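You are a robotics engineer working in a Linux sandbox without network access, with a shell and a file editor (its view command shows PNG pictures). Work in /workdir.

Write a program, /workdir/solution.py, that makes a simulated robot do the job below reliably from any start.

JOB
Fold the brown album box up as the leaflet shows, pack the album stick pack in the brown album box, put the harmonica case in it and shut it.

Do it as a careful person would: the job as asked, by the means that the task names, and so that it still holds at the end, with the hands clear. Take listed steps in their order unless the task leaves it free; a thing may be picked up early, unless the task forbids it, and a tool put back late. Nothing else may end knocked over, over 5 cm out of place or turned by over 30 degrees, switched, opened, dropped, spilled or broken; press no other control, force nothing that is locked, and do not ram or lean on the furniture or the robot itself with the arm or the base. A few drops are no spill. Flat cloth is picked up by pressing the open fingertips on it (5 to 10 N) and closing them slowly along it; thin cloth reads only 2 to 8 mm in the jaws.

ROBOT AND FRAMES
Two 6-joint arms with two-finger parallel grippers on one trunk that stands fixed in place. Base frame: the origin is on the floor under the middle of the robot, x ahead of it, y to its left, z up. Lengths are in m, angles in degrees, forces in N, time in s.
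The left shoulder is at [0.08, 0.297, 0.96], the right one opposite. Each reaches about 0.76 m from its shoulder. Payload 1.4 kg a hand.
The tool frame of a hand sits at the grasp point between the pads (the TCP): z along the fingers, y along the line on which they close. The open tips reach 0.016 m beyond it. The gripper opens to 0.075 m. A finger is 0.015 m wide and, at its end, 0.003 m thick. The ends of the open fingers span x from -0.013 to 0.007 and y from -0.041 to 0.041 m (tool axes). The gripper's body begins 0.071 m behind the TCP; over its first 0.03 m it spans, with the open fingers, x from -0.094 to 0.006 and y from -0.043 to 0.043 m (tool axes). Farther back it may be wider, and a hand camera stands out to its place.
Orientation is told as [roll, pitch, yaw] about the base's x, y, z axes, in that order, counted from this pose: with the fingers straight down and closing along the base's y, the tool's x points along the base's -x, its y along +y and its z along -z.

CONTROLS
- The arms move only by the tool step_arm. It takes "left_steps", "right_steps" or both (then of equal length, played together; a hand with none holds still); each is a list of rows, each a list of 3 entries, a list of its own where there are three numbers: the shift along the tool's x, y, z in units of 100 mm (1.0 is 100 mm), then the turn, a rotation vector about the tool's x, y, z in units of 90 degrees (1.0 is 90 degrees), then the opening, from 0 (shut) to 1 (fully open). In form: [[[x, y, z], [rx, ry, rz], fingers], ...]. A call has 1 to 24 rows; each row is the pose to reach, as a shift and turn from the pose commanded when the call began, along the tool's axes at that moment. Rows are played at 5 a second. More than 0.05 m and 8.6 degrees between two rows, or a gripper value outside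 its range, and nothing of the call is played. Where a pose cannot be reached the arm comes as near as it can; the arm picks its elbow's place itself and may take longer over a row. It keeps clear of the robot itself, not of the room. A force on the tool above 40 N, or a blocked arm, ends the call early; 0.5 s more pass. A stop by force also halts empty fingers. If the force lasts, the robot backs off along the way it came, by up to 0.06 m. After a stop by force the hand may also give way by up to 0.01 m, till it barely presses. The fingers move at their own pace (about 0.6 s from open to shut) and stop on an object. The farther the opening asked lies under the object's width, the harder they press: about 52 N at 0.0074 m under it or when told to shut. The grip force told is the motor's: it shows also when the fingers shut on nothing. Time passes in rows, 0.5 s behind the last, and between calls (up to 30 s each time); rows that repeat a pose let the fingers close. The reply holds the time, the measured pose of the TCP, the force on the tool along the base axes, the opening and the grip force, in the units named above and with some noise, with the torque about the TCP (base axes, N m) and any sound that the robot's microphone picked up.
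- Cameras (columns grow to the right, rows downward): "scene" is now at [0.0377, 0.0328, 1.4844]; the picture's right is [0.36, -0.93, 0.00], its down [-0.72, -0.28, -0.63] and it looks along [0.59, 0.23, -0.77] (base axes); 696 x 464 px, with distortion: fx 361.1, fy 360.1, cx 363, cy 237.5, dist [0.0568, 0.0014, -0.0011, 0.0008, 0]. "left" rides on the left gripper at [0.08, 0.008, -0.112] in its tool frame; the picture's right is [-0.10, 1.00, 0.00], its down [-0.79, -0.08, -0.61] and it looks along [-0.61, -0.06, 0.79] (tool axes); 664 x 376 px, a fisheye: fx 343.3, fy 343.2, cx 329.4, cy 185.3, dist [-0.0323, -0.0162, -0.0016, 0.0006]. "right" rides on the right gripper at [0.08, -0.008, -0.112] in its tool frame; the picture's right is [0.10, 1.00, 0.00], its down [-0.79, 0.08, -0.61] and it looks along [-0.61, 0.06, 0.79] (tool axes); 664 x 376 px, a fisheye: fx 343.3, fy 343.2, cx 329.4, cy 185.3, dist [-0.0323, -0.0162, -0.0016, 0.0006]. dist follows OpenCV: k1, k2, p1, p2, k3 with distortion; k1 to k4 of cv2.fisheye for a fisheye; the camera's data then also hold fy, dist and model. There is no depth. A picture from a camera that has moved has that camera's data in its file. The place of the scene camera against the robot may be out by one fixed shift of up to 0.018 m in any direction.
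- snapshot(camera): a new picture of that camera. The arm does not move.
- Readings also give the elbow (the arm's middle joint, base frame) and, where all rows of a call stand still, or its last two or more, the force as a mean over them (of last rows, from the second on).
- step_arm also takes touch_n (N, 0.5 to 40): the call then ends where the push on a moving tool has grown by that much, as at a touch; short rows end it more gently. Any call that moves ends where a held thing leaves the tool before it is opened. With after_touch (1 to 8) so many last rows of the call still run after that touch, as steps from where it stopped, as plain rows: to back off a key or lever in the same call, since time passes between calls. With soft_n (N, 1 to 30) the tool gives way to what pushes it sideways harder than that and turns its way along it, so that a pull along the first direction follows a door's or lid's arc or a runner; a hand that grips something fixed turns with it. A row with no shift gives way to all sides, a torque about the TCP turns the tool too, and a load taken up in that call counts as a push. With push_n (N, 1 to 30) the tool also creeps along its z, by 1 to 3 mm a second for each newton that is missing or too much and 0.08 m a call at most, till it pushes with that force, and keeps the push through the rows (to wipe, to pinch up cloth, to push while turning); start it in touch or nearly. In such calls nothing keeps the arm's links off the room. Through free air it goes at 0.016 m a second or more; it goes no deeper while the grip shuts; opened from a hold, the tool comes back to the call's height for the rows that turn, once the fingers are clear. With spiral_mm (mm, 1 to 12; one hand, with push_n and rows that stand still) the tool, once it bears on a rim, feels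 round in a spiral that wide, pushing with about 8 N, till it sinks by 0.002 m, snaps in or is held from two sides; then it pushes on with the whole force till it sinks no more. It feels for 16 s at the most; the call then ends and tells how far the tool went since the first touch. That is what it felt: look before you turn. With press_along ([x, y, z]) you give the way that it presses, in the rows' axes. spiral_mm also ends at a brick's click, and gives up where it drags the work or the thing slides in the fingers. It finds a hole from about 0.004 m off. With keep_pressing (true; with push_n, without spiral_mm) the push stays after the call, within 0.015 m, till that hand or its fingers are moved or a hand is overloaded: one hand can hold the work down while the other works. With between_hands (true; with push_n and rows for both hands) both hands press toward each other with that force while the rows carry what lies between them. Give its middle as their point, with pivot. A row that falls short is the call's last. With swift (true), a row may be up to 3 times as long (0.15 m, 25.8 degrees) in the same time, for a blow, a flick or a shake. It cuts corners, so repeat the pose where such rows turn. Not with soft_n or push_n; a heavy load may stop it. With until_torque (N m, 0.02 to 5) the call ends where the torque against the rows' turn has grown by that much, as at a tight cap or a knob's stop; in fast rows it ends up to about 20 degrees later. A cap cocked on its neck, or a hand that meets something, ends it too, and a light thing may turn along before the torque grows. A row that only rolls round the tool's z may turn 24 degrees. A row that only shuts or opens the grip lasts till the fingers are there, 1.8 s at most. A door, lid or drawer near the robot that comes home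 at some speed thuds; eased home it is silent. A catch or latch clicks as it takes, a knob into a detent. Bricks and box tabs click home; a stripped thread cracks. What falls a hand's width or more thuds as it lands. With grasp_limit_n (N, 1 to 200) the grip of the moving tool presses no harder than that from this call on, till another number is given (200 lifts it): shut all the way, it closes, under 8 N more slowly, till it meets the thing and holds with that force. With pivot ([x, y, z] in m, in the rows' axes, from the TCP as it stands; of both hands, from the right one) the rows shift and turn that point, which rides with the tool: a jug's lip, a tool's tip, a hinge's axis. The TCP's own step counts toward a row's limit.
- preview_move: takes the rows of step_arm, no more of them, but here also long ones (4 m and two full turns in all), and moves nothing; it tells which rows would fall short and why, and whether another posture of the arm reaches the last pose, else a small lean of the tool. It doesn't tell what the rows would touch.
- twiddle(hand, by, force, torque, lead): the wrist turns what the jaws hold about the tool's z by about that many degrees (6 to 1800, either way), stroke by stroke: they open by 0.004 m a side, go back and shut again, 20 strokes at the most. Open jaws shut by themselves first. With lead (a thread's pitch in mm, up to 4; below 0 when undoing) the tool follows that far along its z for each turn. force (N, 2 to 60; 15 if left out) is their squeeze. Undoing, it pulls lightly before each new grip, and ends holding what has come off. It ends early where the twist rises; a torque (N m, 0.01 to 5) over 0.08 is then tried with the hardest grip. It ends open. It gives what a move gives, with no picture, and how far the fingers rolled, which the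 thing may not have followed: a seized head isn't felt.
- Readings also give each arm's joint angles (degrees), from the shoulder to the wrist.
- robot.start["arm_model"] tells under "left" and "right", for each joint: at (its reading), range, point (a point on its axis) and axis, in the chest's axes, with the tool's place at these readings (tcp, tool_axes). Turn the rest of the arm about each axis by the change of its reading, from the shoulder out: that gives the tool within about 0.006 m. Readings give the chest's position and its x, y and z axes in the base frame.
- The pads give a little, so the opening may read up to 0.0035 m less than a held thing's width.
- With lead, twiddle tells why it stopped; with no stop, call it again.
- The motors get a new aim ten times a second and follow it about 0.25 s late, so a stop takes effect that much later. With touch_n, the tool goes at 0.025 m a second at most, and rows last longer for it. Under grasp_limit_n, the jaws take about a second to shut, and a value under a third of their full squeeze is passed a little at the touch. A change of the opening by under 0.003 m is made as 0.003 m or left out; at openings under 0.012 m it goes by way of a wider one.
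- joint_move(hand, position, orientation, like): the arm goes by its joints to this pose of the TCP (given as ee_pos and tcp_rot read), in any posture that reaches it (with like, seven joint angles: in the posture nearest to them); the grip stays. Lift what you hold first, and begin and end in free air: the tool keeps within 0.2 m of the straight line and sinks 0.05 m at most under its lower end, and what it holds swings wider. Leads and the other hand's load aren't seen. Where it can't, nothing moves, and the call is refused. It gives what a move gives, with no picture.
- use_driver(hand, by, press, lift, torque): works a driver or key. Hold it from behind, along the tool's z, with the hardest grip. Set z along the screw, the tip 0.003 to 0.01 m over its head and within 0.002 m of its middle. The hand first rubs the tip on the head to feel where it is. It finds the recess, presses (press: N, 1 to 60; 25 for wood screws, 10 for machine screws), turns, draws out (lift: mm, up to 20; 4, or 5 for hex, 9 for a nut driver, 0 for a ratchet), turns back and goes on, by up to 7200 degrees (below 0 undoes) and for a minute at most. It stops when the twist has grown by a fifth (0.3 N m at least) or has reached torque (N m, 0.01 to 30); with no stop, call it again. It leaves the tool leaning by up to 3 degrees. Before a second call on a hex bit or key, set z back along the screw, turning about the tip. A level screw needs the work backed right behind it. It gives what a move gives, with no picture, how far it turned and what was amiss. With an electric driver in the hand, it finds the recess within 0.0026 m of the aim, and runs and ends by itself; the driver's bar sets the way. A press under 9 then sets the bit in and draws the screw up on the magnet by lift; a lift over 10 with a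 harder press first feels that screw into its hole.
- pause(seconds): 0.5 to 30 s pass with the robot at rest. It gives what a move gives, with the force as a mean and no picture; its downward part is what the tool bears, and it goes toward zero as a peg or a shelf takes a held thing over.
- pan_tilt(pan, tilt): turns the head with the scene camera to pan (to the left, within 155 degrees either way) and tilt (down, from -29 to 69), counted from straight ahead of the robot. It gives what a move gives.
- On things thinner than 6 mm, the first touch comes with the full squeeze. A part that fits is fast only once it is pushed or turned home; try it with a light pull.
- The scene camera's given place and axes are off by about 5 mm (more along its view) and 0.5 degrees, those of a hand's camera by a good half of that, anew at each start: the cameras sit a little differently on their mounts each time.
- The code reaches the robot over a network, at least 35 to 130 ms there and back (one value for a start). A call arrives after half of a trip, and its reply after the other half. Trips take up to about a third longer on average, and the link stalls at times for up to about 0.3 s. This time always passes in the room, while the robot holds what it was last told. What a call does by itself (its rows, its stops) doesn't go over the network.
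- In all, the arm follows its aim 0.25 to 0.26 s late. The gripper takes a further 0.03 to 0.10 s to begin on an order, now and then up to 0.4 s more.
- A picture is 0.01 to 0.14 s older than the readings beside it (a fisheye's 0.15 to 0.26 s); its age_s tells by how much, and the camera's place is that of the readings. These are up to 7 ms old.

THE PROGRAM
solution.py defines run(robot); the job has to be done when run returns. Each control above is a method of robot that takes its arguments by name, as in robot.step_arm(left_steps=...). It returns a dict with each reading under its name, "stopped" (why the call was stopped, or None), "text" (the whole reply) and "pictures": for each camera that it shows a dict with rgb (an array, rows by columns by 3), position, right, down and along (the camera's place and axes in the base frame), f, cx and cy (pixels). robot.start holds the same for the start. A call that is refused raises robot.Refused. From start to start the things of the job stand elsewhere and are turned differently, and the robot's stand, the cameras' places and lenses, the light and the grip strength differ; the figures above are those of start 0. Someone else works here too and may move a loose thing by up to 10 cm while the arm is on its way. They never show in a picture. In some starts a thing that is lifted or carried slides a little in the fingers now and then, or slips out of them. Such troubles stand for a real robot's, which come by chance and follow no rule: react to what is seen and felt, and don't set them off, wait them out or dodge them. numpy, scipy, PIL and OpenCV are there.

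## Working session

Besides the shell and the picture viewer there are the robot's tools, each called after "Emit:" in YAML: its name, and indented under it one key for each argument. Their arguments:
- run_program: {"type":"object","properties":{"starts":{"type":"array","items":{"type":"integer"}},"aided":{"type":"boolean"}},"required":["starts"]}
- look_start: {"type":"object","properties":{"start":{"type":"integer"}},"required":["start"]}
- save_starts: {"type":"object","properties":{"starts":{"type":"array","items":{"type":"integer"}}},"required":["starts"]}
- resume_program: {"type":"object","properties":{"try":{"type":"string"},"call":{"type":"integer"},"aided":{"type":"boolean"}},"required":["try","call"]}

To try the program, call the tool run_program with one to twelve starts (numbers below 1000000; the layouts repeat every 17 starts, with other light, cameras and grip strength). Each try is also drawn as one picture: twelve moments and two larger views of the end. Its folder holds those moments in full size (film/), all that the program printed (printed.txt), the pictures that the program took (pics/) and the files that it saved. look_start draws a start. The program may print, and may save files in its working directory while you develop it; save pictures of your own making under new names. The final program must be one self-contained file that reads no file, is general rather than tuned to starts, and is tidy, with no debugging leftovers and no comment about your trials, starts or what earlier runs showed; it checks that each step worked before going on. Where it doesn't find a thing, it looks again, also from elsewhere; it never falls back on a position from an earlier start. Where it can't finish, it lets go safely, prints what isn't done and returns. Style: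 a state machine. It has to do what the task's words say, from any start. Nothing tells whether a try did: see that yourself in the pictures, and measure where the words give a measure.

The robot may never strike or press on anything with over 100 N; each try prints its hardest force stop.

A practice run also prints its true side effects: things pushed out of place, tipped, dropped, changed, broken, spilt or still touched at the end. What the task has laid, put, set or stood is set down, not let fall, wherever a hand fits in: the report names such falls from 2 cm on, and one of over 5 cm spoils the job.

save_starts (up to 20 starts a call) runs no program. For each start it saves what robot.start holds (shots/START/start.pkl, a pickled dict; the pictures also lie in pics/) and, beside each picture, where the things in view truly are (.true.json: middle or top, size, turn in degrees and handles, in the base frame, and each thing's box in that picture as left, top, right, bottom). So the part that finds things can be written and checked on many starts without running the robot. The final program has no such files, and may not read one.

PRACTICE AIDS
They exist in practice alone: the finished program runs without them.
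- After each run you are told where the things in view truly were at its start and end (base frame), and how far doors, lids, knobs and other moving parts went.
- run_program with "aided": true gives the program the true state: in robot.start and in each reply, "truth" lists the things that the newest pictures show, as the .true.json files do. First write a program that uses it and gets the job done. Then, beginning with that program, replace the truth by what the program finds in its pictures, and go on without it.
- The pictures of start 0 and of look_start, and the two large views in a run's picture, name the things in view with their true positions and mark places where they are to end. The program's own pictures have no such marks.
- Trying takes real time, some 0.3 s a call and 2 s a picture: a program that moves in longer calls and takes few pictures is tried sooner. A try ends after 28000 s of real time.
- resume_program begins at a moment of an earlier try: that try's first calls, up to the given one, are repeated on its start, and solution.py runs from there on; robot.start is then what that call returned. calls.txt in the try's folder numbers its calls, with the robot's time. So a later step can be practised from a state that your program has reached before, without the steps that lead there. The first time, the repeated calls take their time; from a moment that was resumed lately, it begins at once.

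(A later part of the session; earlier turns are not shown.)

```bash
cd /workdir/dev; cat src/70_job.py
```

```text
# ---------------------------------------------------------------- the job

EARS = ("front ear L", "front ear R", "back ear L", "back ear R")
LOCKED = {"front": 89.4, "top": 85, "inner": 94, "side L": 89.3, "side R": 89.3, "front ear L": 89.6, "front ear R": 89.6}


class Job(Bench):
    """The states of the job. Each does one piece of work, looks at what came of it and names the next state."""

    # What is left to do in each state, and how often it may be entered.
    STATES = {
        "survey": ("find the blank and the items", 1),
        "calibrate": ("measure the hands against the blank", 1),
        "sides": ("fold the sides up", 28),
        "ears": ("turn the ears in", 20),
        "front": ("roll the front wall over the ears and lock it", 6),
        "pack": ("pack the items", 16),
        "fetch": ("draw an item nearer", 8),
        "wings": ("fold the lid's wings and flap", 28),
        "lid": ("bring the lid over", 5),
        "tuck": ("tuck the flap in and press the lid shut", 10),
        "check": ("make sure that the lid stays shut", 6),
    }

    def __init__(self, robot):
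        super().__init__(robot)
        self.goals = {}         # how far each crease is to be overbent next time
        self.ironed = dict.fromkeys(CREASES, 0)
        self.cast = None        # the arms that shut the lid, and their ways
        self.steps = {}
        flips, leans = (1, -1), (0, 10, -10, 20, -20)
        for crease in ("side L", "side R"):
            self.steps[crease] = Role(ROOT, Folder, [crease], (0, 25, -25), flips, leans)
        for crease in EARS:
            self.steps[crease] = Role(ROOT, EarTurner, [crease], flips, (0, 15, 30))
        self.steps["front"] = Relay(Role(["left"], Pitcher, *Pitcher.WAYS), Role(["left"], Presser, *Presser.WAYS),
                                    Role(["right"], Roller, *Roller.WAYS))
        for crease, along in (("wing R", -15), ("wing L", 15), ("flap", 0)):
            self.steps[crease] = Role(ROOT, Folder, [crease], [along], flips, leans)
        self.steps["lid"] = Duet(Role(["left"], Closer, *Closer.WAYS), Role(["right"], Tucker, *Tucker.WAYS))

    def ahead(self, step):
        """This step and the next few that are still to be done."""
        later = list(self.steps)[list(self.steps).index(step) + 1:]
        return [self.steps[name] for name in [step] + [n for n in later if n not in CREASES or self.angle(n) < 75][:6]]

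    # -- finding things

    def survey(self, attempt):
        self.park_both()
        belief, chart = self.belief, Chart(WORKSPACE, 0.75, 0.005)
        blank = Chart((0, 0), 0.37, 0.005).fill(CARD.slabs(CARD.frames((0, 0, 0), {})), 0.02)
        for view in self.head_views():
            footing, _ = chart.search(chart.warp(belief.camera(view)[0], view.card), blank, 180)
            belief.reset(belief.part["box"], [*footing.place[:2] * 1000, footing.turn], (30, 30, 5))
            x, cov, share = belief.fit_card(view, belief.x, (5, 3, 3))
            if share > 0.55:
                belief.x, belief.cov, self.overview = x, cov, view
                if self.map_table():
                    return "calibrate"
        raise Trouble("the blank, the items and the leaflet are not all to be seen")

    def map_table(self):
        """Reads the table, the leaflet and the items from the head's picture."""
        camera, items = self.belief.camera(self.overview)[0], packing_list()
        table, leaflet = find_table_and_leaflet(self.overview, camera, self.belief.frames())
        if table is None or not all(item.find(self.overview, camera, table) for item in items):
            return False
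        self.site, self.loose = Site(table, leaflet), items
        return True

    def calibrate(self, attempt):
        for hand in ("right", "left"):
            arm, seen = self.call_on(hand), 0
            for place, lean, roll, bank in (((-10, 30, 150), 10, 0, 0), ((-30, -20, 110), 20, 70, 10),
                                            ((-20, 60, 120), 0, -70, -10), ((-10, -40, 90), 30, -20, 0)):
                at = on_card(self.belief.frames(), *place)
                away = (at - ROOT[hand]) * (1, 1, 0)
                at += unit(away) * (np.clip(np.linalg.norm(away), 0.3, 0.47) - np.linalg.norm(away))
                pose = Pose(at, rot(unit(away) * bank) @ facing(bearing(away), lean, roll), FULL_OPEN)
                if self.site.room(hand, [pose])[0] > 5:
                    self.travel(arm, pose)
                    view = self.rig.view(hand)
                    if not seen:
                        self.belief.fit_fingers(view)
                    seen += locate(self.belief, view, span=0.06, turn=8)
            if not seen:
                raise Trouble(f"the {hand} hand's camera does not find the blank")
        self.belief.reset(self.belief.part["jitter"], 0, Belief.JITTER)
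        self.map_table()
        self.planner, self.overview = Planner(self.site, self.belief.box), None
        return "sides"

    def sight(self, item, arm, pose):
        """Measures an item with a hand's camera; tells whether it lay where it was thought to."""
        before = item.footing
        self.travel(arm, pose)
        if self.spot_items([item], self.rig.view(arm.hand)):
            turn = wrap(item.footing.turn - before.turn, 180)
            item.footing = Footing(item.footing.place, before.turn + turn)
            return np.linalg.norm(item.footing.place - before.place) < 0.02 and abs(turn) < 12
        self.park_both()
        if not any(self.spot_items([item], view) for view in self.head_views()):
            raise Trouble(f"the {item.name} is not to be seen")
        return False

    # -- folding

    def fold(self, crease, overbend):
        """Gives a short panel the one stroke that suits how far up it stands."""
        (arm, way), = self.make_room(self.ahead(crease))
        stroke, angle = self.get_ready(arm, Folder, way), self.angle(crease)
        under = [stroke.toe((stroke.length + 8, up), stroke.scooping_tilt(angle), 50) for up in (0, 50)]
        if angle >= 42:
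            goal = stroke.iron(arm, angle, self.goals.get(crease, overbend))
            self.touched(**{crease: (angle - 8, 75, 110)})
        elif stroke.edge_height(angle) > 12 and self.site.room(arm.hand, under)[0] > 2:
            stroke.scoop(arm, angle)
            self.touched(**{crease: (0, 54, 75)})
        else:
            stroke.lift(arm, angle)
            self.touched(**{crease: (0, angle + 12, 55)})
        self.get_ready(arm, Folder, way)
        if angle >= 42:
            self.goals[crease] = min(goal + np.clip(1.6 * (88 - self.angle(crease)), 4, 12), 172)
        if angle < 65 and self.angle(crease) < angle + 2:
            self.steps[crease].shun(arm, way)
        self.ironed[crease] += angle >= 65

    def stands(self, crease, least):
        """Whether a panel is far enough up; a little less will do for each time that it has been gone over."""
        return self.angle(crease) >= least - 3 * self.ironed[crease]

    def sides(self, attempt):
        low = [side for side in ("side L", "side R") if not self.stands(side, 84)]
        if not low:
            return "ears"
        self.fold(max(low, key=lambda side: (self.angle(side) > 8, self.steps[side].best(self.site, [self.belief.box])[0])),
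                  145)
        return "sides"

    def ears(self, attempt):
        for crease in EARS:
            least, overbend = (79, 148) if crease.startswith("front") else (83, 158)
            if self.angle(crease) < least and self.goals.get(crease, 0) < 180:
                if crease.startswith("back") and not self.locked and self.route_for(self.ahead(crease))[1] < 6:
                    continue        # there is room for this ear only once the front is folded
                (arm, way), = self.make_room(self.ahead(crease))
                self.look(arm, EarTurner(self.belief.frames(), *way).vantage(self.angle(crease)))
                goal = min(self.goals.get(crease, overbend), 166)
                EarTurner(self.belief.frames(), *way).swing(arm, self.angle(crease), goal)
                self.touched(**{crease: (0, 85, 110)})
                self.look(arm, EarTurner(self.belief.frames(), *way).vantage(85))
                self.goals[crease] = self.goals.get(crease, overbend) + 9 * (self.angle(crease) > 65)
                return "ears"
        return "pack" if self.locked else "front"

    def front(self, attempt):
        (holder, grip), (arm, way) = self.make_room(self.ahead("front"))
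        self.park(holder)
        roller = self.get_ready(arm, Roller, way)
        self.travel(arm, roller.pose((170, 170), 0, -30, 0))
        hold, roller = self.get_ready(holder, Pitcher, grip), Roller(self.belief.frames(), *way)
        hold.hinge = np.clip(max(78.3 + 56.7 * cos(self.angle(ear)) for ear in EARS[2:]), HALF_Y, 131)  # ears prop it up
        hold.take(holder)
        planned = roller.origin
        roller.raise_wall(arm, holder, hold)
        roller.roll(arm)
        roller.clamp(arm)
        hold.origin = holder.here().at - (hold.pose(0).at - hold.origin)
        hold.leave(holder)
        self.belief.reset(self.belief.part["box"], self.belief.box + (roller.origin - planned) * (1000, 1000, 0), (5, 5, 3))
        self.belief.x = self.belief.bent(self.belief.x, LOCKED)
        presser = Presser(self.belief.frames(), *self.steps["front"].sequel(self.site, self.belief.box, ("right", way)))
        self.travel(holder, presser.pose(45))
        roller.lock(arm, holder, presser)
        self.park(holder)
        self.travel(arm, roller.vantage())
        self.tell_apart(arm, [dict(front=front, top=roll, inner=roll, back=(0, 8, 20)) for front, roll in (
            ((80, 89, 92), (83, 90, 96)), ((40, 70, 90), (30, 65, 90)), ((0, 20, 60), (0, 5, 40)))])
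        if self.angle("front") < 84:
            self.rig.clicks = 0
            return "ears" if self.angle("front") < 30 else "front"
        if self.rig.clicks < 2 and attempt < 2:
            return "front"
        self.locked = list(LOCKED)
        self.belief.reset([self.belief.slot(crease) for crease in LOCKED], list(LOCKED.values()), 0.05)
        return "ears"

    # -- packing

    def grasps(self, item, hand, lean):
        """The room that a hand with this lean has at an item, and the footing from which it has the most."""
        packer, rated = Packer(self.belief.frames(), item, 0, lean), []
        for turn in (0, 180):
            footing = Footing(item.footing.place, item.footing.turn + turn)
            low = packer.pose(footing, 0, 16)
            rated.append((min(self.site.room(hand, [low, packer.pose(footing, 60, 16), packer.vantage(footing)])[0],
                              self.leeway(low.tcp, low.R, low.width, item) + 4), footing))
        return max(rated, key=lambda r: r[0])

    def pack(self, attempt):
        if not self.loose:
            return "wings"
        item = self.loose[0]
        role = Role(ROOT, Packer, [item], *Packer.WAYS)
        role.strokes = {cast: packer for cast, packer in role.strokes.items()
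                        if self.grasps(item, cast[0][0], packer.lean)[0] > 6}
        if not role.strokes or self.planner.chart(role).max() < 6:
            return "fetch"
        (arm, way), = self.make_room([role] + self.ahead("wing R"))
        packer = self.get_ready(arm, Packer, way)
        item.footing = self.grasps(item, arm.hand, packer.lean)[1]
        if not self.sight(item, arm, packer.vantage(item.footing)):
            return "pack"
        self.watcher = None
        if packer.take(arm) and packer.carry(arm, self.obstacles(item)):
            item.footing = packer.berth
        packer.release(arm)
        self.sight(item, arm, packer.vantage(item.footing))
        corners = abs((item.corners() - on_card(self.belief.frames(), 0, 0, 0)) @ self.belief.frames()[0][0]) * 1000
        if (corners.max(0)[:2] < (86, 68)).all():
            self.loose.remove(item)
        self.touched()
        return "pack"

    def fetch(self, attempt):
        item = self.loose[0]
        rated = []
        for hand, (lean, roll) in product(ROOT, Puller.WAYS):
            puller, start = Puller(hand, item, lean, roll), item.footing.place
            low = puller.pose(start, press=4)
            room = min(self.site.room(hand, [low, puller.pose(start, 35)])[0], self.leeway(low.tcp, low.R, 0, item))
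            if room > 2:
                goal, worth = self.clear_spot(puller)
                rated.append((worth + 6 * min(room, 10) - lean / 4, puller, goal))
        if not rated:
            raise Trouble(f"the {item.name} is out of reach")
        _, puller, goal = max(rated, key=lambda r: r[0])
        arm, start = self.call_on(puller.hand), item.footing.place
        outlook = ROOT[arm.hand] + unit((start - ROOT[arm.hand]) * (1, 1, 0)) * min(
            np.linalg.norm((start - ROOT[arm.hand])[:2]) - 0.04, 0.56)
        pose = Pose((*outlook[:2], TABLE + 0.11), facing(bearing(start - ROOT[arm.hand]), 25), FULL_OPEN)
        if self.sight(item, arm, pose):
            self.travel(arm, puller.pose(item.footing.place, 35))
            puller.draw(arm, goal)
            item.footing = Footing(goal, item.footing.turn)
            self.sight(item, arm, Pose(goal + EZ * 0.11, facing(bearing(goal - ROOT[arm.hand]), 10), FULL_OPEN))
        return "pack"

    def clear_spot(self, puller):
        """The best place to which an item can be drawn, and its worth."""
        item, root, things = puller.item, ROOT[puller.hand], self.obstacles(puller.item)[:, :2]
        start, rim = item.footing.place, item.top()[::2] - item.footing.place
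        goals = start + [(*polar(r, a), 0) for r in np.arange(0.04, 0.3, 0.025) for a in range(0, 360, 15)]
        reach, apart = np.linalg.norm((goals - root)[:, :2], axis=1), cKDTree(things)
        clear = apart.query((np.linspace(start, goals, 9)[:, :, None] + rim)[..., :2])[0].min(-1)
        clear = np.minimum(clear, self.site.clearance(np.linspace(start, goals, 9)) - 0.06)
        worth = 1000 * (np.minimum(clear[-1], 0.045) * 3 + np.minimum(self.site.inside_edge(goals), 0.1) * 2
                        - np.maximum(abs(reach - 0.41) - 0.05, 0) - np.linalg.norm(goals - start, axis=1) / 10)
        worth -= 1000 * ((clear.min(0) < np.minimum(clear[0] - 0.003, 0.015)) | (self.site.inside_edge(goals) < 0.05))
        for i in np.argsort(-worth)[:40]:
            if self.site.room(puller.hand, [puller.pose(goals[i], up) for up in (0, 50)])[0] > 4:
                return goals[i], worth[i]
        return start, -1000

    # -- shutting

    def wings(self, attempt):
        for crease, least in (("wing R", 42), ("wing L", 42), ("flap", 38), ("wing L", 88), ("wing R", 88)):
            if not self.stands(crease, least):
                self.fold(crease, 164)
                return "wings"
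        return "lid"

    def lid_angles(self):
        return [self.angle(crease) for crease in ("back", "lid", "flap")]

    def watch_lid(self, total, flap):
        """Measures the lid, which should stand at about these angles, from where the tucking hand is."""
        arm, way = self.cast[1]
        self.belief.reset(self.belief.slot("back"), 89, 1.5)
        self.touched(lid=(total - 103, total - 89, total - 75), flap=flap)
        if not self.glance(arm):
            arm.glide(Tucker(self.belief.frames(), *way).aside(0.03))
            self.glance(arm)
        return Tucker(self.belief.frames(), *way)

    def lid(self, attempt):
        (closer, reach), (arm, way) = self.cast = self.make_room(self.ahead("lid"))
        self.park(closer)
        tucker, start = self.get_ready(arm, Tucker, way), self.lid_angles()[:2]
        lid = self.get_ready(closer, Closer, reach) if sum(start) < 35 else Closer(self.belief.frames(), *reach)
        self.travel(closer, lid.entry(*start))
        arm.glide(tucker.hold(40), tucker.hold(10))
        arm.glide(tucker.hold(press=14), speed=0.02)
        taken = arm.here().at
        misses = 0
        for went in lid.sweep(closer, *start):
            misses += not went
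            if misses > 2 or (abs(arm.here().at - taken) > (0.025, 0.025, 0.012)).any():
                raise Setback
        lid.origin = lid.origin + (arm.here().at - taken) * (1, 1, 0)
        if not lid.settle(closer):
            lid.leave(closer)
            raise Setback
        arm.glide(tucker.hold(press=2), tucker.pose((15, 66), 0, -40, 0), tucker.pose((45, 85), 0, -45, 0), tucker.aside())
        return "tuck"

    def tuck(self, attempt):
        (closer, reach), (arm, _) = self.cast
        for _ in range(2):
            tucker = self.watch_lid(Closer.AJAR, (30, min(self.angle("flap"), 60), 75))
            lid, (back, fold, flap) = Closer(self.belief.frames(), *reach), self.lid_angles()
            if self.unsure:
                break
            lid.bear(closer, back + fold)
            for _ in range(2):
                self.rig.follow({closer: lid.astride(lid.AJAR)}, 0.012)
                closer.lead = closer.lead * EZ
            if abs(back + fold - lid.AJAR) < 5:
                break
        if not self.unsure:
            tucker.bend(arm, closer, back, lid.AJAR, flap)
            tucker = self.watch_lid(156, (85, 95, 105))
            tucker.lower(arm, closer)
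            tucker.press(arm)
            if not self.is_shut(arm, ((88, 60, 55),)):
                return "tuck"
        lid.leave(closer)
        self.let_go()
        return "check"

    def is_shut(self, arm, other_ways):
        """Whether the lid is down, rather than standing in one of these other ways."""
        self.tell_apart(arm, [dict(back=(back - 12, back, min(back + 12, 91)), lid=(lid - 15, lid, lid + 15),
                                   flap=(15, flap, 95)) for back, lid, flap in ((89, 85, 87), *other_ways)])
        return sum(self.lid_angles()[:2]) > 172

    def check(self, attempt):
        self.rig.call("pause", seconds=10)
        sprung = ((89, 55, 55), (62, 52, 55), (40, 60, 55), (50, 20, 55), (25, 15, 55), (5, 15, 55))
        return "done" if self.is_shut(None, sprung) else "lid"

    def work(self, state="survey"):
        entered = dict.fromkeys(self.STATES, 0)
        try:
            while state != "done":
                if entered[state] == self.STATES[state][1]:
                    raise Trouble("it did not come right in several tries")
                entered[state] += 1
                try:
                    state = getattr(self, state)(entered[state] - 1)
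                except Setback:
                    self.let_go()
                    state = "check" if state in ("lid", "tuck") else state
            print("The box is folded, packed and shut.")
        except (Trouble, self.rig.robot.Refused) as trouble:
            left = [task for task, _ in list(self.STATES.values())[list(self.STATES).index(state):]]
            print(f"Stopped, as {trouble}. Not done: {'; '.join(left)}.")
            self.let_go()


def run(robot):
    Job(robot).work()
```

```bash
cd /workdir/dev; cat src/65_bench.py src/40_arm.py
```

```text
# ---------------------------------------------------------------- the robot at its table

class Trouble(Exception):
    """A step cannot be finished."""


class Setback(Exception):
    """A step has to be begun anew."""


class Bench:
    """Looking, moving the hands through free air and sliding the box."""

    def __init__(self, robot):
        self.rig = Rig(robot)
        self.belief, self.arms = self.rig.belief, self.rig.arms
        self.site = self.planner = None
        self.loose = []         # the items that still lie on the table
        self.unsure = {}        # the range in which each crease may be that was worked since the last look
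        self.locked = ()        # the creases that can move no more
        self.watcher = None     # the arm that took the last look, if nothing was touched since

    def angle(self, crease):
        return self.belief.angles()[crease]

    def obstacles(self, but=None):
        """Points on the tops of the things on the table."""
        return np.vstack([CARD.points(self.belief.frames(), slice(1, None, 9))]
                         + [item.top() for item in self.loose if item is not but])

    def leeway(self, p, R, width, but=None):
        """How far a hand at these poses is, in mm, from the things on the table."""
        middles, radii = hand_balls(p, R, width)
        apart = middles[..., None, :] - self.obstacles(but)
        apart[..., 2] = np.maximum(apart[..., 2], 0)
        return (np.minimum(np.linalg.norm(apart, axis=-1).min(-1), self.site.clearance(middles)) - radii).min(-1) * 1000

    def headroom(self, arm, p, R, width):
        """How far a hand at these poses is, in mm, from the table, the things on it and the other hand."""
        other = next(a for a in self.arms.values() if a is not arm)
        (middles, radii), (others, sizes) = hand_balls(p, R, width), hand_balls(*other.tool(), other.width)
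        apart = (np.linalg.norm(middles[..., None, :] - others, axis=-1) - sizes).min(-1)
        return np.minimum(self.leeway(p, R, width),
                          (np.minimum(apart, middles[..., 2] - TABLE) - 0.02 - radii).min(-1) * 1000)

    def travel(self, arm, pose):
        """Takes a hand to a pose by the lowest way that is clear."""
        def links(pose, up=0.0, back=0.0):
            home = unit((ROOT[arm.hand] - pose.tcp) * (1, 1, 0))
            q = self.belief.link_angles(arm.hand, pose.tcp + EZ * up + home * back, pose.R)[0]
            return np.clip(q, JOINT_LOW + (1, 1, 18, 1, 1, 1), JOINT_HIGH - 1)

        here, rated = arm.here(), []
        for up, back in ((0, 0), (0.03, 0), (0.07, 0.01), (0.12, 0.04), (0.17, 0.08)):
            path = [links(here), links(here, up, back), links(pose, up, back), links(pose)]
            path = path if up else path[::3]
            samples = np.vstack([np.linspace(a, b, 3 + joint_rows(arm.hand, a, b)) for a, b in zip(path, path[1:])])
            p, R = (np.array(part) for part in zip(*[self.belief.true_link(arm.hand, q) for q in samples]))
            room = self.headroom(arm, p, R, max(pose.width, arm.width)) if self.site else np.full(2, 99)
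            rated.append((min(room.min() - min(room[0] - 4, room[-1] - 4, 30), 0), -up, path))
            if rated[-1][0] == 0:
                break
        return arm.swing(max(rated, key=lambda r: r[:2])[2], pose.aim)

    def park(self, arm):
        heading = 56 * np.sign(ROOT[arm.hand][1])
        pose = Pose(ROOT[arm.hand] + (*polar(0.27, heading), 0.06), facing(heading, 15), FULL_OPEN)
        return np.linalg.norm(arm.here().at - pose.at) < 0.04 or self.travel(arm, pose)

    def park_both(self):
        """Parks the hands; one that finds the other in its way goes again."""
        for arm in [arm for arm in self.arms.values() if not self.park(arm)]:
            self.park(arm)

    def let_go(self):
        """Opens both hands where they are, and takes them back, up and away."""
        for arm in self.arms.values():
            here, arm.lead = arm.here(), np.zeros(3)
            loose, back = here.but(width=min(here.width + 0.02, FULL_OPEN)), here.at - here.R[:, 2] * 0.04
            if here.at[2] < TABLE + 0.13:
                arm.glide(loose, dwell=3, grasp_limit_n=200)
                arm.glide(loose.but(at=back), loose.but(at=(*back[:2], max(back[2], TABLE + 0.1))))
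        self.park_both()

    def call_on(self, *hands):
        """Parks the hand that is not needed; gives the first of those that are."""
        for hand, arm in self.arms.items():
            if hand not in hands and not self.park(arm):
                self.park_both()
        return self.arms[hands[0]]

    def touched(self, **unsure):
        """Notes that the card was handled, and between which angles these creases may now stand."""
        self.watcher = None
        self.belief.loosen(self.belief.part["box"], (4, 4, 2))
        for crease, angle in self.belief.angles().items():
            if crease not in self.locked:
                self.belief.loosen(self.belief.slot(crease), 1.5 if abs(angle) > 3 else 0.2)
        for crease, (low, likely, high) in unsure.items():
            self.belief.reset(self.belief.slot(crease), likely, 4)
            self.unsure[crease] = (low, high)

    def glance(self, arm, span=0.03, turn=4):
        """Measures the card with a hand's camera where it is; tells whether it was found."""
        found = locate(self.belief, self.rig.view(arm.hand), self.unsure, span, turn)
        if found:
            self.watcher, self.unsure = arm, {}
        return found

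    def look(self, arm, pose):
        """Measures the card with a hand's camera at this pose; where that fails, from higher up and with the head's."""
        if self.watcher is arm and np.linalg.norm(arm.here().tcp - pose.tcp) < 0.025 \
                and np.linalg.norm(rotvec(arm.here().R.T @ pose.R)) < 12:
            return
        self.belief.loosen(self.belief.part["box"], (1, 1, 0.3))
        before = self.belief.box
        for up, span, turn in ((0, 0.03, 4), (0.05, 0.06, 12)):
            self.travel(arm, pose.but(at=pose.at + EZ * up))
            if self.glance(arm, span, turn):
                if np.linalg.norm((self.belief.box - before) * (1, 1, 3)) > 35:
                    raise Setback
                return
        self.park_both()
        self.belief.loosen(self.belief.part["box"], (15, 15, 6))
        if not any(locate(self.belief, view, self.unsure, 0.15, 40) for view in self.head_views()):
            raise Trouble("the box is not found as it should be")
        self.unsure = {}
        raise Setback

    def tell_apart(self, arm, guesses):
        """Finds which of several guesses at the creases is right, with a hand's camera if one is given and will do."""
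        self.touched()
        self.unsure = {}
        if arm and best_guess(self.belief, self.rig.view(arm.hand), guesses, 0.04, 6):
            return
        if not any(best_guess(self.belief, view, guesses, *search)
                   for view in self.head_views() for search in ((0.03, 4), (0.14, 32))):
            raise Trouble("the box is not found as it should be")

    def head_views(self):
        """Pictures of the table by the head's camera, each from another direction."""
        for pan, tilt in ((20, 52), (0, 48), (38, 56), (-12, 45)):
            self.rig.call("pan_tilt", pan=pan, tilt=tilt)
            self.rig.call("pause", seconds=0.5)
            yield self.rig.view("scene")

    def spot_items(self, items, view):
        """Measures items in a picture; tells whether all of them were in it."""
        return all([item.find(view, self.belief.camera(view)[0], self.site.table) for item in items])

    def get_ready(self, arm, kind, way):
        """Looks at the card from where a stroke begins; gives that stroke."""
        self.look(arm, kind(self.belief.frames(), *way).outline[0])
        return kind(self.belief.frames(), *way)

    def walls(self):
        """The sides that stand high enough to be taken hold of."""
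        return [side for side in ("side L", "side R") if self.angle(side) > 65]

    def slide_box(self, route):
        """Slides the box along a route, as far as one grip takes it."""
        role = Role(ROOT, WallHolder, self.walls(), *WallHolder.WAYS)
        for count in range(len(route), 1, -1):
            rating, ((hand, way),) = role.best(self.site, route[:count])
            if rating > 4:
                break
        else:
            raise Trouble("the box is out of reach")
        arm = self.call_on(hand)
        grip = self.get_ready(arm, WallHolder, way)
        if np.linalg.norm((self.belief.box - route[0]) * (1, 1, 3)) > 25:
            return
        grip.take(arm)
        stops = route[:count] + np.linspace(self.belief.box - route[0], 0, count)
        grips = [WallHolder(CARD.frames(stop, self.belief.angles()), *way) for stop in stops[1:]]
        arm.glide(*[grip.pose(0) for grip in grips], speed=0.1, spin=30, dwell=2)
        grips[-1].leave(arm)
        self.belief.reset(self.belief.part["box"], stops[-1], (5, 5, 4))
        self.touched()
        self.get_ready(arm, WallHolder, way)

    def route_for(self, steps):
        return self.planner.route(steps, self.belief.box, self.belief.angles(), self.loose)

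    def make_room(self, steps):
        """Slides the box, if need be, till the first of the steps can be done; gives each role's arm and way."""
        for tried in range(6):
            rating, cast = steps[0].best(self.site, [self.belief.box])
            rating = min(rating, max(self.site.footing(self.belief.box[None])[0] * 1000 + 12, 1))
            if rating < 7 and self.loose and not tried:
                self.spot_items(self.loose, self.rig.view("scene"))
            route, promised = self.route_for(steps) if rating < 7 and self.walls() else (None, -1)
            if rating >= 7 or rating > 0 and (tried > 2 or promised < rating + 4):
                self.call_on(*[hand for hand, _ in cast])
                return [(self.arms[hand], way) for hand, way in cast]
            if promised < 3:
                break
            self.slide_box(route)
        raise Trouble("there is no place for the box where the hands can work on it")


# ---------------------------------------------------------------- moving the arms

class Pose:
    """A point of the tool at a place, with the tool's axes, its opening and the push that it is to give."""

    def __init__(self, at, R, width, point=TIP, push=(0, 0, 0), twist=(0, 0, 0), aim=None):
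        self.at, self.R, self.width, self.point = np.asarray(at, float), R, width, np.asarray(point, float)
        self.push, self.twist = np.asarray(push, float), np.asarray(twist, float)
        self.aim = width if aim is None else aim        # the opening that is asked for

    @property
    def tcp(self):
        return self.at - self.R @ self.point

    def but(self, **changes):
        fields = dict(vars(self), aim=None) if "width" in changes else vars(self)
        return Pose(**{**fields, **changes})

    def towards(self, other, k):
        mixed = {name: value + (getattr(other, name) - value) * k for name, value in vars(self).items()}
        return Pose(**{**mixed, "R": self.R @ rot(rotvec(self.R.T @ other.R) * k)})


def row_count(a, b):
    """The number of rows that the step from one command to another takes."""
    return int(max(np.linalg.norm(b[0] - a[0]) / 0.047, np.linalg.norm(rotvec(a[1].T @ b[1])) / 8.3)) + 1


def joint_rows(hand, a, b):
    """The number of rows for an even move between two sets of joint angles."""
    poses = [forward(hand, q) for q in np.linspace(a, b, 7)]
    return int(6 * max(max(np.linalg.norm(v[0] - u[0]) / 0.043, np.linalg.norm(rotvec(u[1].T @ v[1])) / 7.8)
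                       for u, v in zip(poses, poses[1:]))) + 1


def between(a, b, count):
    turn = rotvec(a[1].T @ b[1])
    return [(a[0] + (b[0] - a[0]) * k, a[1] @ rot(turn * k), b[2]) for k in np.arange(1, count + 1) / count]


class Arm:
    """Turns true poses into commands that allow for the soft joints and their friction."""

    def __init__(self, hand, rig):
        self.hand, self.rig = hand, rig
        self.stiction = np.array([0.15, 0.3, 0.35, 0.45, 0.45, 0.3])
        self.command = self.read()
        self.opening = min(FULL_OPEN, self.width)
        self.drift, self.load = np.zeros(6), np.zeros(6)      # which way each joint last moved, and its load
        self.goal, self.lead = None, np.zeros(3)              # the last pose asked for, and how far beyond it aims
        self.doubt = 0.0                                      # how unsure the command is, since a call was cut short

    def read(self):
        return np.array(self.rig.reply[self.hand + "_ee_pos"]), from_rpy(self.rig.reply[self.hand + "_tcp_rot"])

    @property
    def q(self):
        return inverse(self.hand, *self.read())[0]

    @property
    def width(self):
        return self.rig.reply[self.hand + "_gripper_width"]

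    def friction(self, q, load=0):
        return self.stiction + 0.07 * abs(gravity_torque(self.hand, q) + load) / STIFFNESS

    def strain(self):
        return inverse(self.hand, *self.command)[0] - self.q

    def state(self):
        q = self.q
        lag = np.clip((self.strain() + self.load / STIFFNESS) / self.friction(q, self.load), -1, 1)
        return q, lag, self.load, self.width

    def tool(self):
        return self.rig.belief.true_tool(self.hand, *self.state()[:3])

    def here(self, point=TIP):
        p, R = self.tool()
        return Pose(p + R @ point, R, self.width, point, aim=self.opening)

    def felt(self, point=TIP):
        """The push that the tool gives at this point, from how far the joints trail their commands."""
        q = self.q
        p, R, points, axes = forward(self.hand, q)
        friction = self.friction(q, self.load)
        lever = np.cross(axes, p + R @ point - points) / (STIFFNESS * friction)[:, None]
        return np.linalg.lstsq(lever, self.strain() / friction - self.drift, rcond=None)[0]

    def motor_angles(self, pose):
        """The readings at which the tool truly has this pose, and the load on the joints there."""
        belief = self.rig.belief
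        q = belief.link_angles(self.hand, pose.tcp, pose.R)[0]
        p, R, points, axes = forward(self.hand, q)
        load = -(np.cross(axes, p + R @ pose.point - points) @ pose.push + axes @ pose.twist)
        return q - belief.link_error(self.hand, q, 0, load), load

    def plan(self, way, speed, spin):
        """Commands, five a second, along straight lines from the last goal through the poses of `way`."""
        last = self.goal or self.here(way[0].point)
        before, rows = self.motor_angles(last)[0], []
        for goal in way:
            goal = goal.but(at=goal.at + self.lead)
            count = max(np.linalg.norm(goal.at - last.at) / speed, np.linalg.norm(rotvec(last.R.T @ goal.R)) / spin,
                        np.linalg.norm(goal.push - last.push) / 14, 0.01)
            count = int(np.ceil(count * 5))
            for k in range(1, count + 1):
                pose = last.towards(goal, k / count)
                q, self.load = self.motor_angles(pose)
                self.drift = np.clip(self.drift + (q - before) / 0.1, -1, 1)
                give = self.drift * (self.friction(q, self.load) + Belief.PLAY) - self.load / STIFFNESS
                row = (*forward(self.hand, q + give)[:2], pose.aim)
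                rows += between(rows[-1], row, row_count(rows[-1], row)) if rows else [row]
                before = q
            last = goal
        self.goal = last
        return rows

    def glide(self, *way, **options):
        return self.rig.move({self: way}, **options)

    def catch_up(self, goal, limit):
        """Aims the farther from now on, the more the hand trails this pose."""
        short = goal.at - self.here(goal.point).at
        self.lead = np.clip(self.lead + 0.7 * unit(short) * max(np.linalg.norm(short) - 0.001, 0), -limit, limit)

    def swing(self, path, width):
        """Moves the links through these angles, in free air, and learns how much the joints stick and trail."""
        rows, before = [], path[0]
        for goal in path[1:]:
            for q in np.linspace(before, goal, joint_rows(self.hand, before, goal) + 1)[1:]:
                self.drift = np.clip(self.drift + (q - before) / 0.1, -1, 1)
                motors = q - self.rig.belief.link_error(self.hand, q, 0, 0)
                row = (*forward(self.hand, motors + self.drift * (self.friction(q) + Belief.PLAY))[:2], width)
                rows += between(rows[-1], row, row_count(rows[-1], row)) if rows else [row]
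                before = q
        self.goal, self.lead, self.load = None, np.zeros(3), np.zeros(6)
        if not self.rig.play({self: rows + rows[-1:]}):
            return False
        excess, moved = self.strain() - self.drift * self.friction(self.q), abs(path[-1] - path[-2]) > 3
        self.stiction += 0.15 * (1 - self.doubt) * moved * np.clip(excess * self.drift, -0.3, 0.3)
        self.stiction = np.maximum(self.stiction, 0.05)
        self.command = forward(self.hand, inverse(self.hand, *self.command)[0] - self.doubt * excess)[:2]
        self.doubt /= 1 + self.doubt
        return True


class Rig:
    """The robot with its latest readings."""

    def __init__(self, robot):
        self.robot, self.reply, self.clicks = robot, robot.start, 0
        self.belief = Belief(robot.start)
        self.arms = {hand: Arm(hand, self) for hand in ROOT}

    def call(self, control, **arguments):
        self.reply = {**self.reply, **getattr(self.robot, control)(**arguments)}
        self.clicks += "".join(re.findall("heard:.*", self.reply["text"])).count("click")
        return self.reply

    def send(self, plans, **options):
        """Sends as many planned commands as one call takes."""
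        steps = {}
        for arm, rows in plans.items():
            p0, R0 = arm.command
            steps[arm.hand + "_steps"] = [[((p - p0) @ R0 * 10).tolist(), (rotvec(R0.T @ R) / 90).tolist(),
                                           float(np.clip(aim / FULL_OPEN, 0, 1))] for p, R, aim in rows[:24]]
        return self.call("step_arm", **steps, **options)

    def play(self, plans, **options):
        """Sends planned commands; tells whether all of them were played."""
        length, movers, whole = max(len(rows) for rows in plans.values()), list(plans), True
        plans = {arm: (rows + rows[-1:] * length)[:length] for arm, rows in plans.items()}
        for _ in range(length // 24 + 12):
            lead = max(row_count(arm.command, rows[0]) for arm, rows in plans.items())
            plans = {arm: between(arm.command, rows[0], lead) + rows[1:] for arm, rows in plans.items()}
            reply, length = self.send(plans, **options), max(len(rows) for rows in plans.values())
            stop = reply["stopped"] or ""
            cut_short = stop or "out of reach" in reply["text"]
            for arm in self.arms.values() if stop else ():      # a stop leaves the resting arm slack too
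                plans.setdefault(arm, [(*arm.command, arm.opening)] * length)
            for arm, rows in plans.items():
                arm.command, arm.opening = (arm.read() if cut_short else rows[:24][-1][:2]), rows[:24][-1][2]
            if cut_short and "held thing" not in stop:
                for arm in movers if whole else plans:
                    arm.goal, arm.load, arm.doubt = None, np.zeros(6), 1.0
                plans, whole = {arm: rows[:2] for arm, rows in plans.items() if whole and arm not in movers}, False
            else:
                done = int(re.search(r"row (\d+)", stop).group(1)) - 1 if stop else 24
                plans = {arm: rows[done:] for arm, rows in plans.items() if rows[done:]}
            if not plans:
                return whole
        return False

    def move(self, ways, speed=0.08, spin=35, dwell=0, **options):
        """Moves one or both hands through their poses."""
        plans = {arm: arm.plan(way, speed, spin) for arm, way in ways.items()}
        return self.play({arm: rows + rows[-1:] * dwell for arm, rows in plans.items()}, **options)

    def follow(self, goals, limit=0.025, **options):
        """Moves each hand to its pose, and lets it catch up from then on."""
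        went = self.move({arm: [goal] for arm, goal in goals.items()}, **{"speed": 0.05, **options})
        for arm, goal in goals.items():
            arm.catch_up(goal, limit)
        return went

    def view(self, name):
        """Takes a picture, once the arms have come to rest."""
        for _ in range(4):
            before = [arm.q for arm in self.arms.values()]
            picture = self.call("snapshot", camera=name)["pictures"][name]
            if abs(np.subtract(before, [arm.q for arm in self.arms.values()])).max() < 0.3:
                break
            self.call("pause", seconds=0.5)
        view = View(name, picture, {hand: arm.state() for hand, arm in self.arms.items()})
        self.belief.admit(view)
        return view
```

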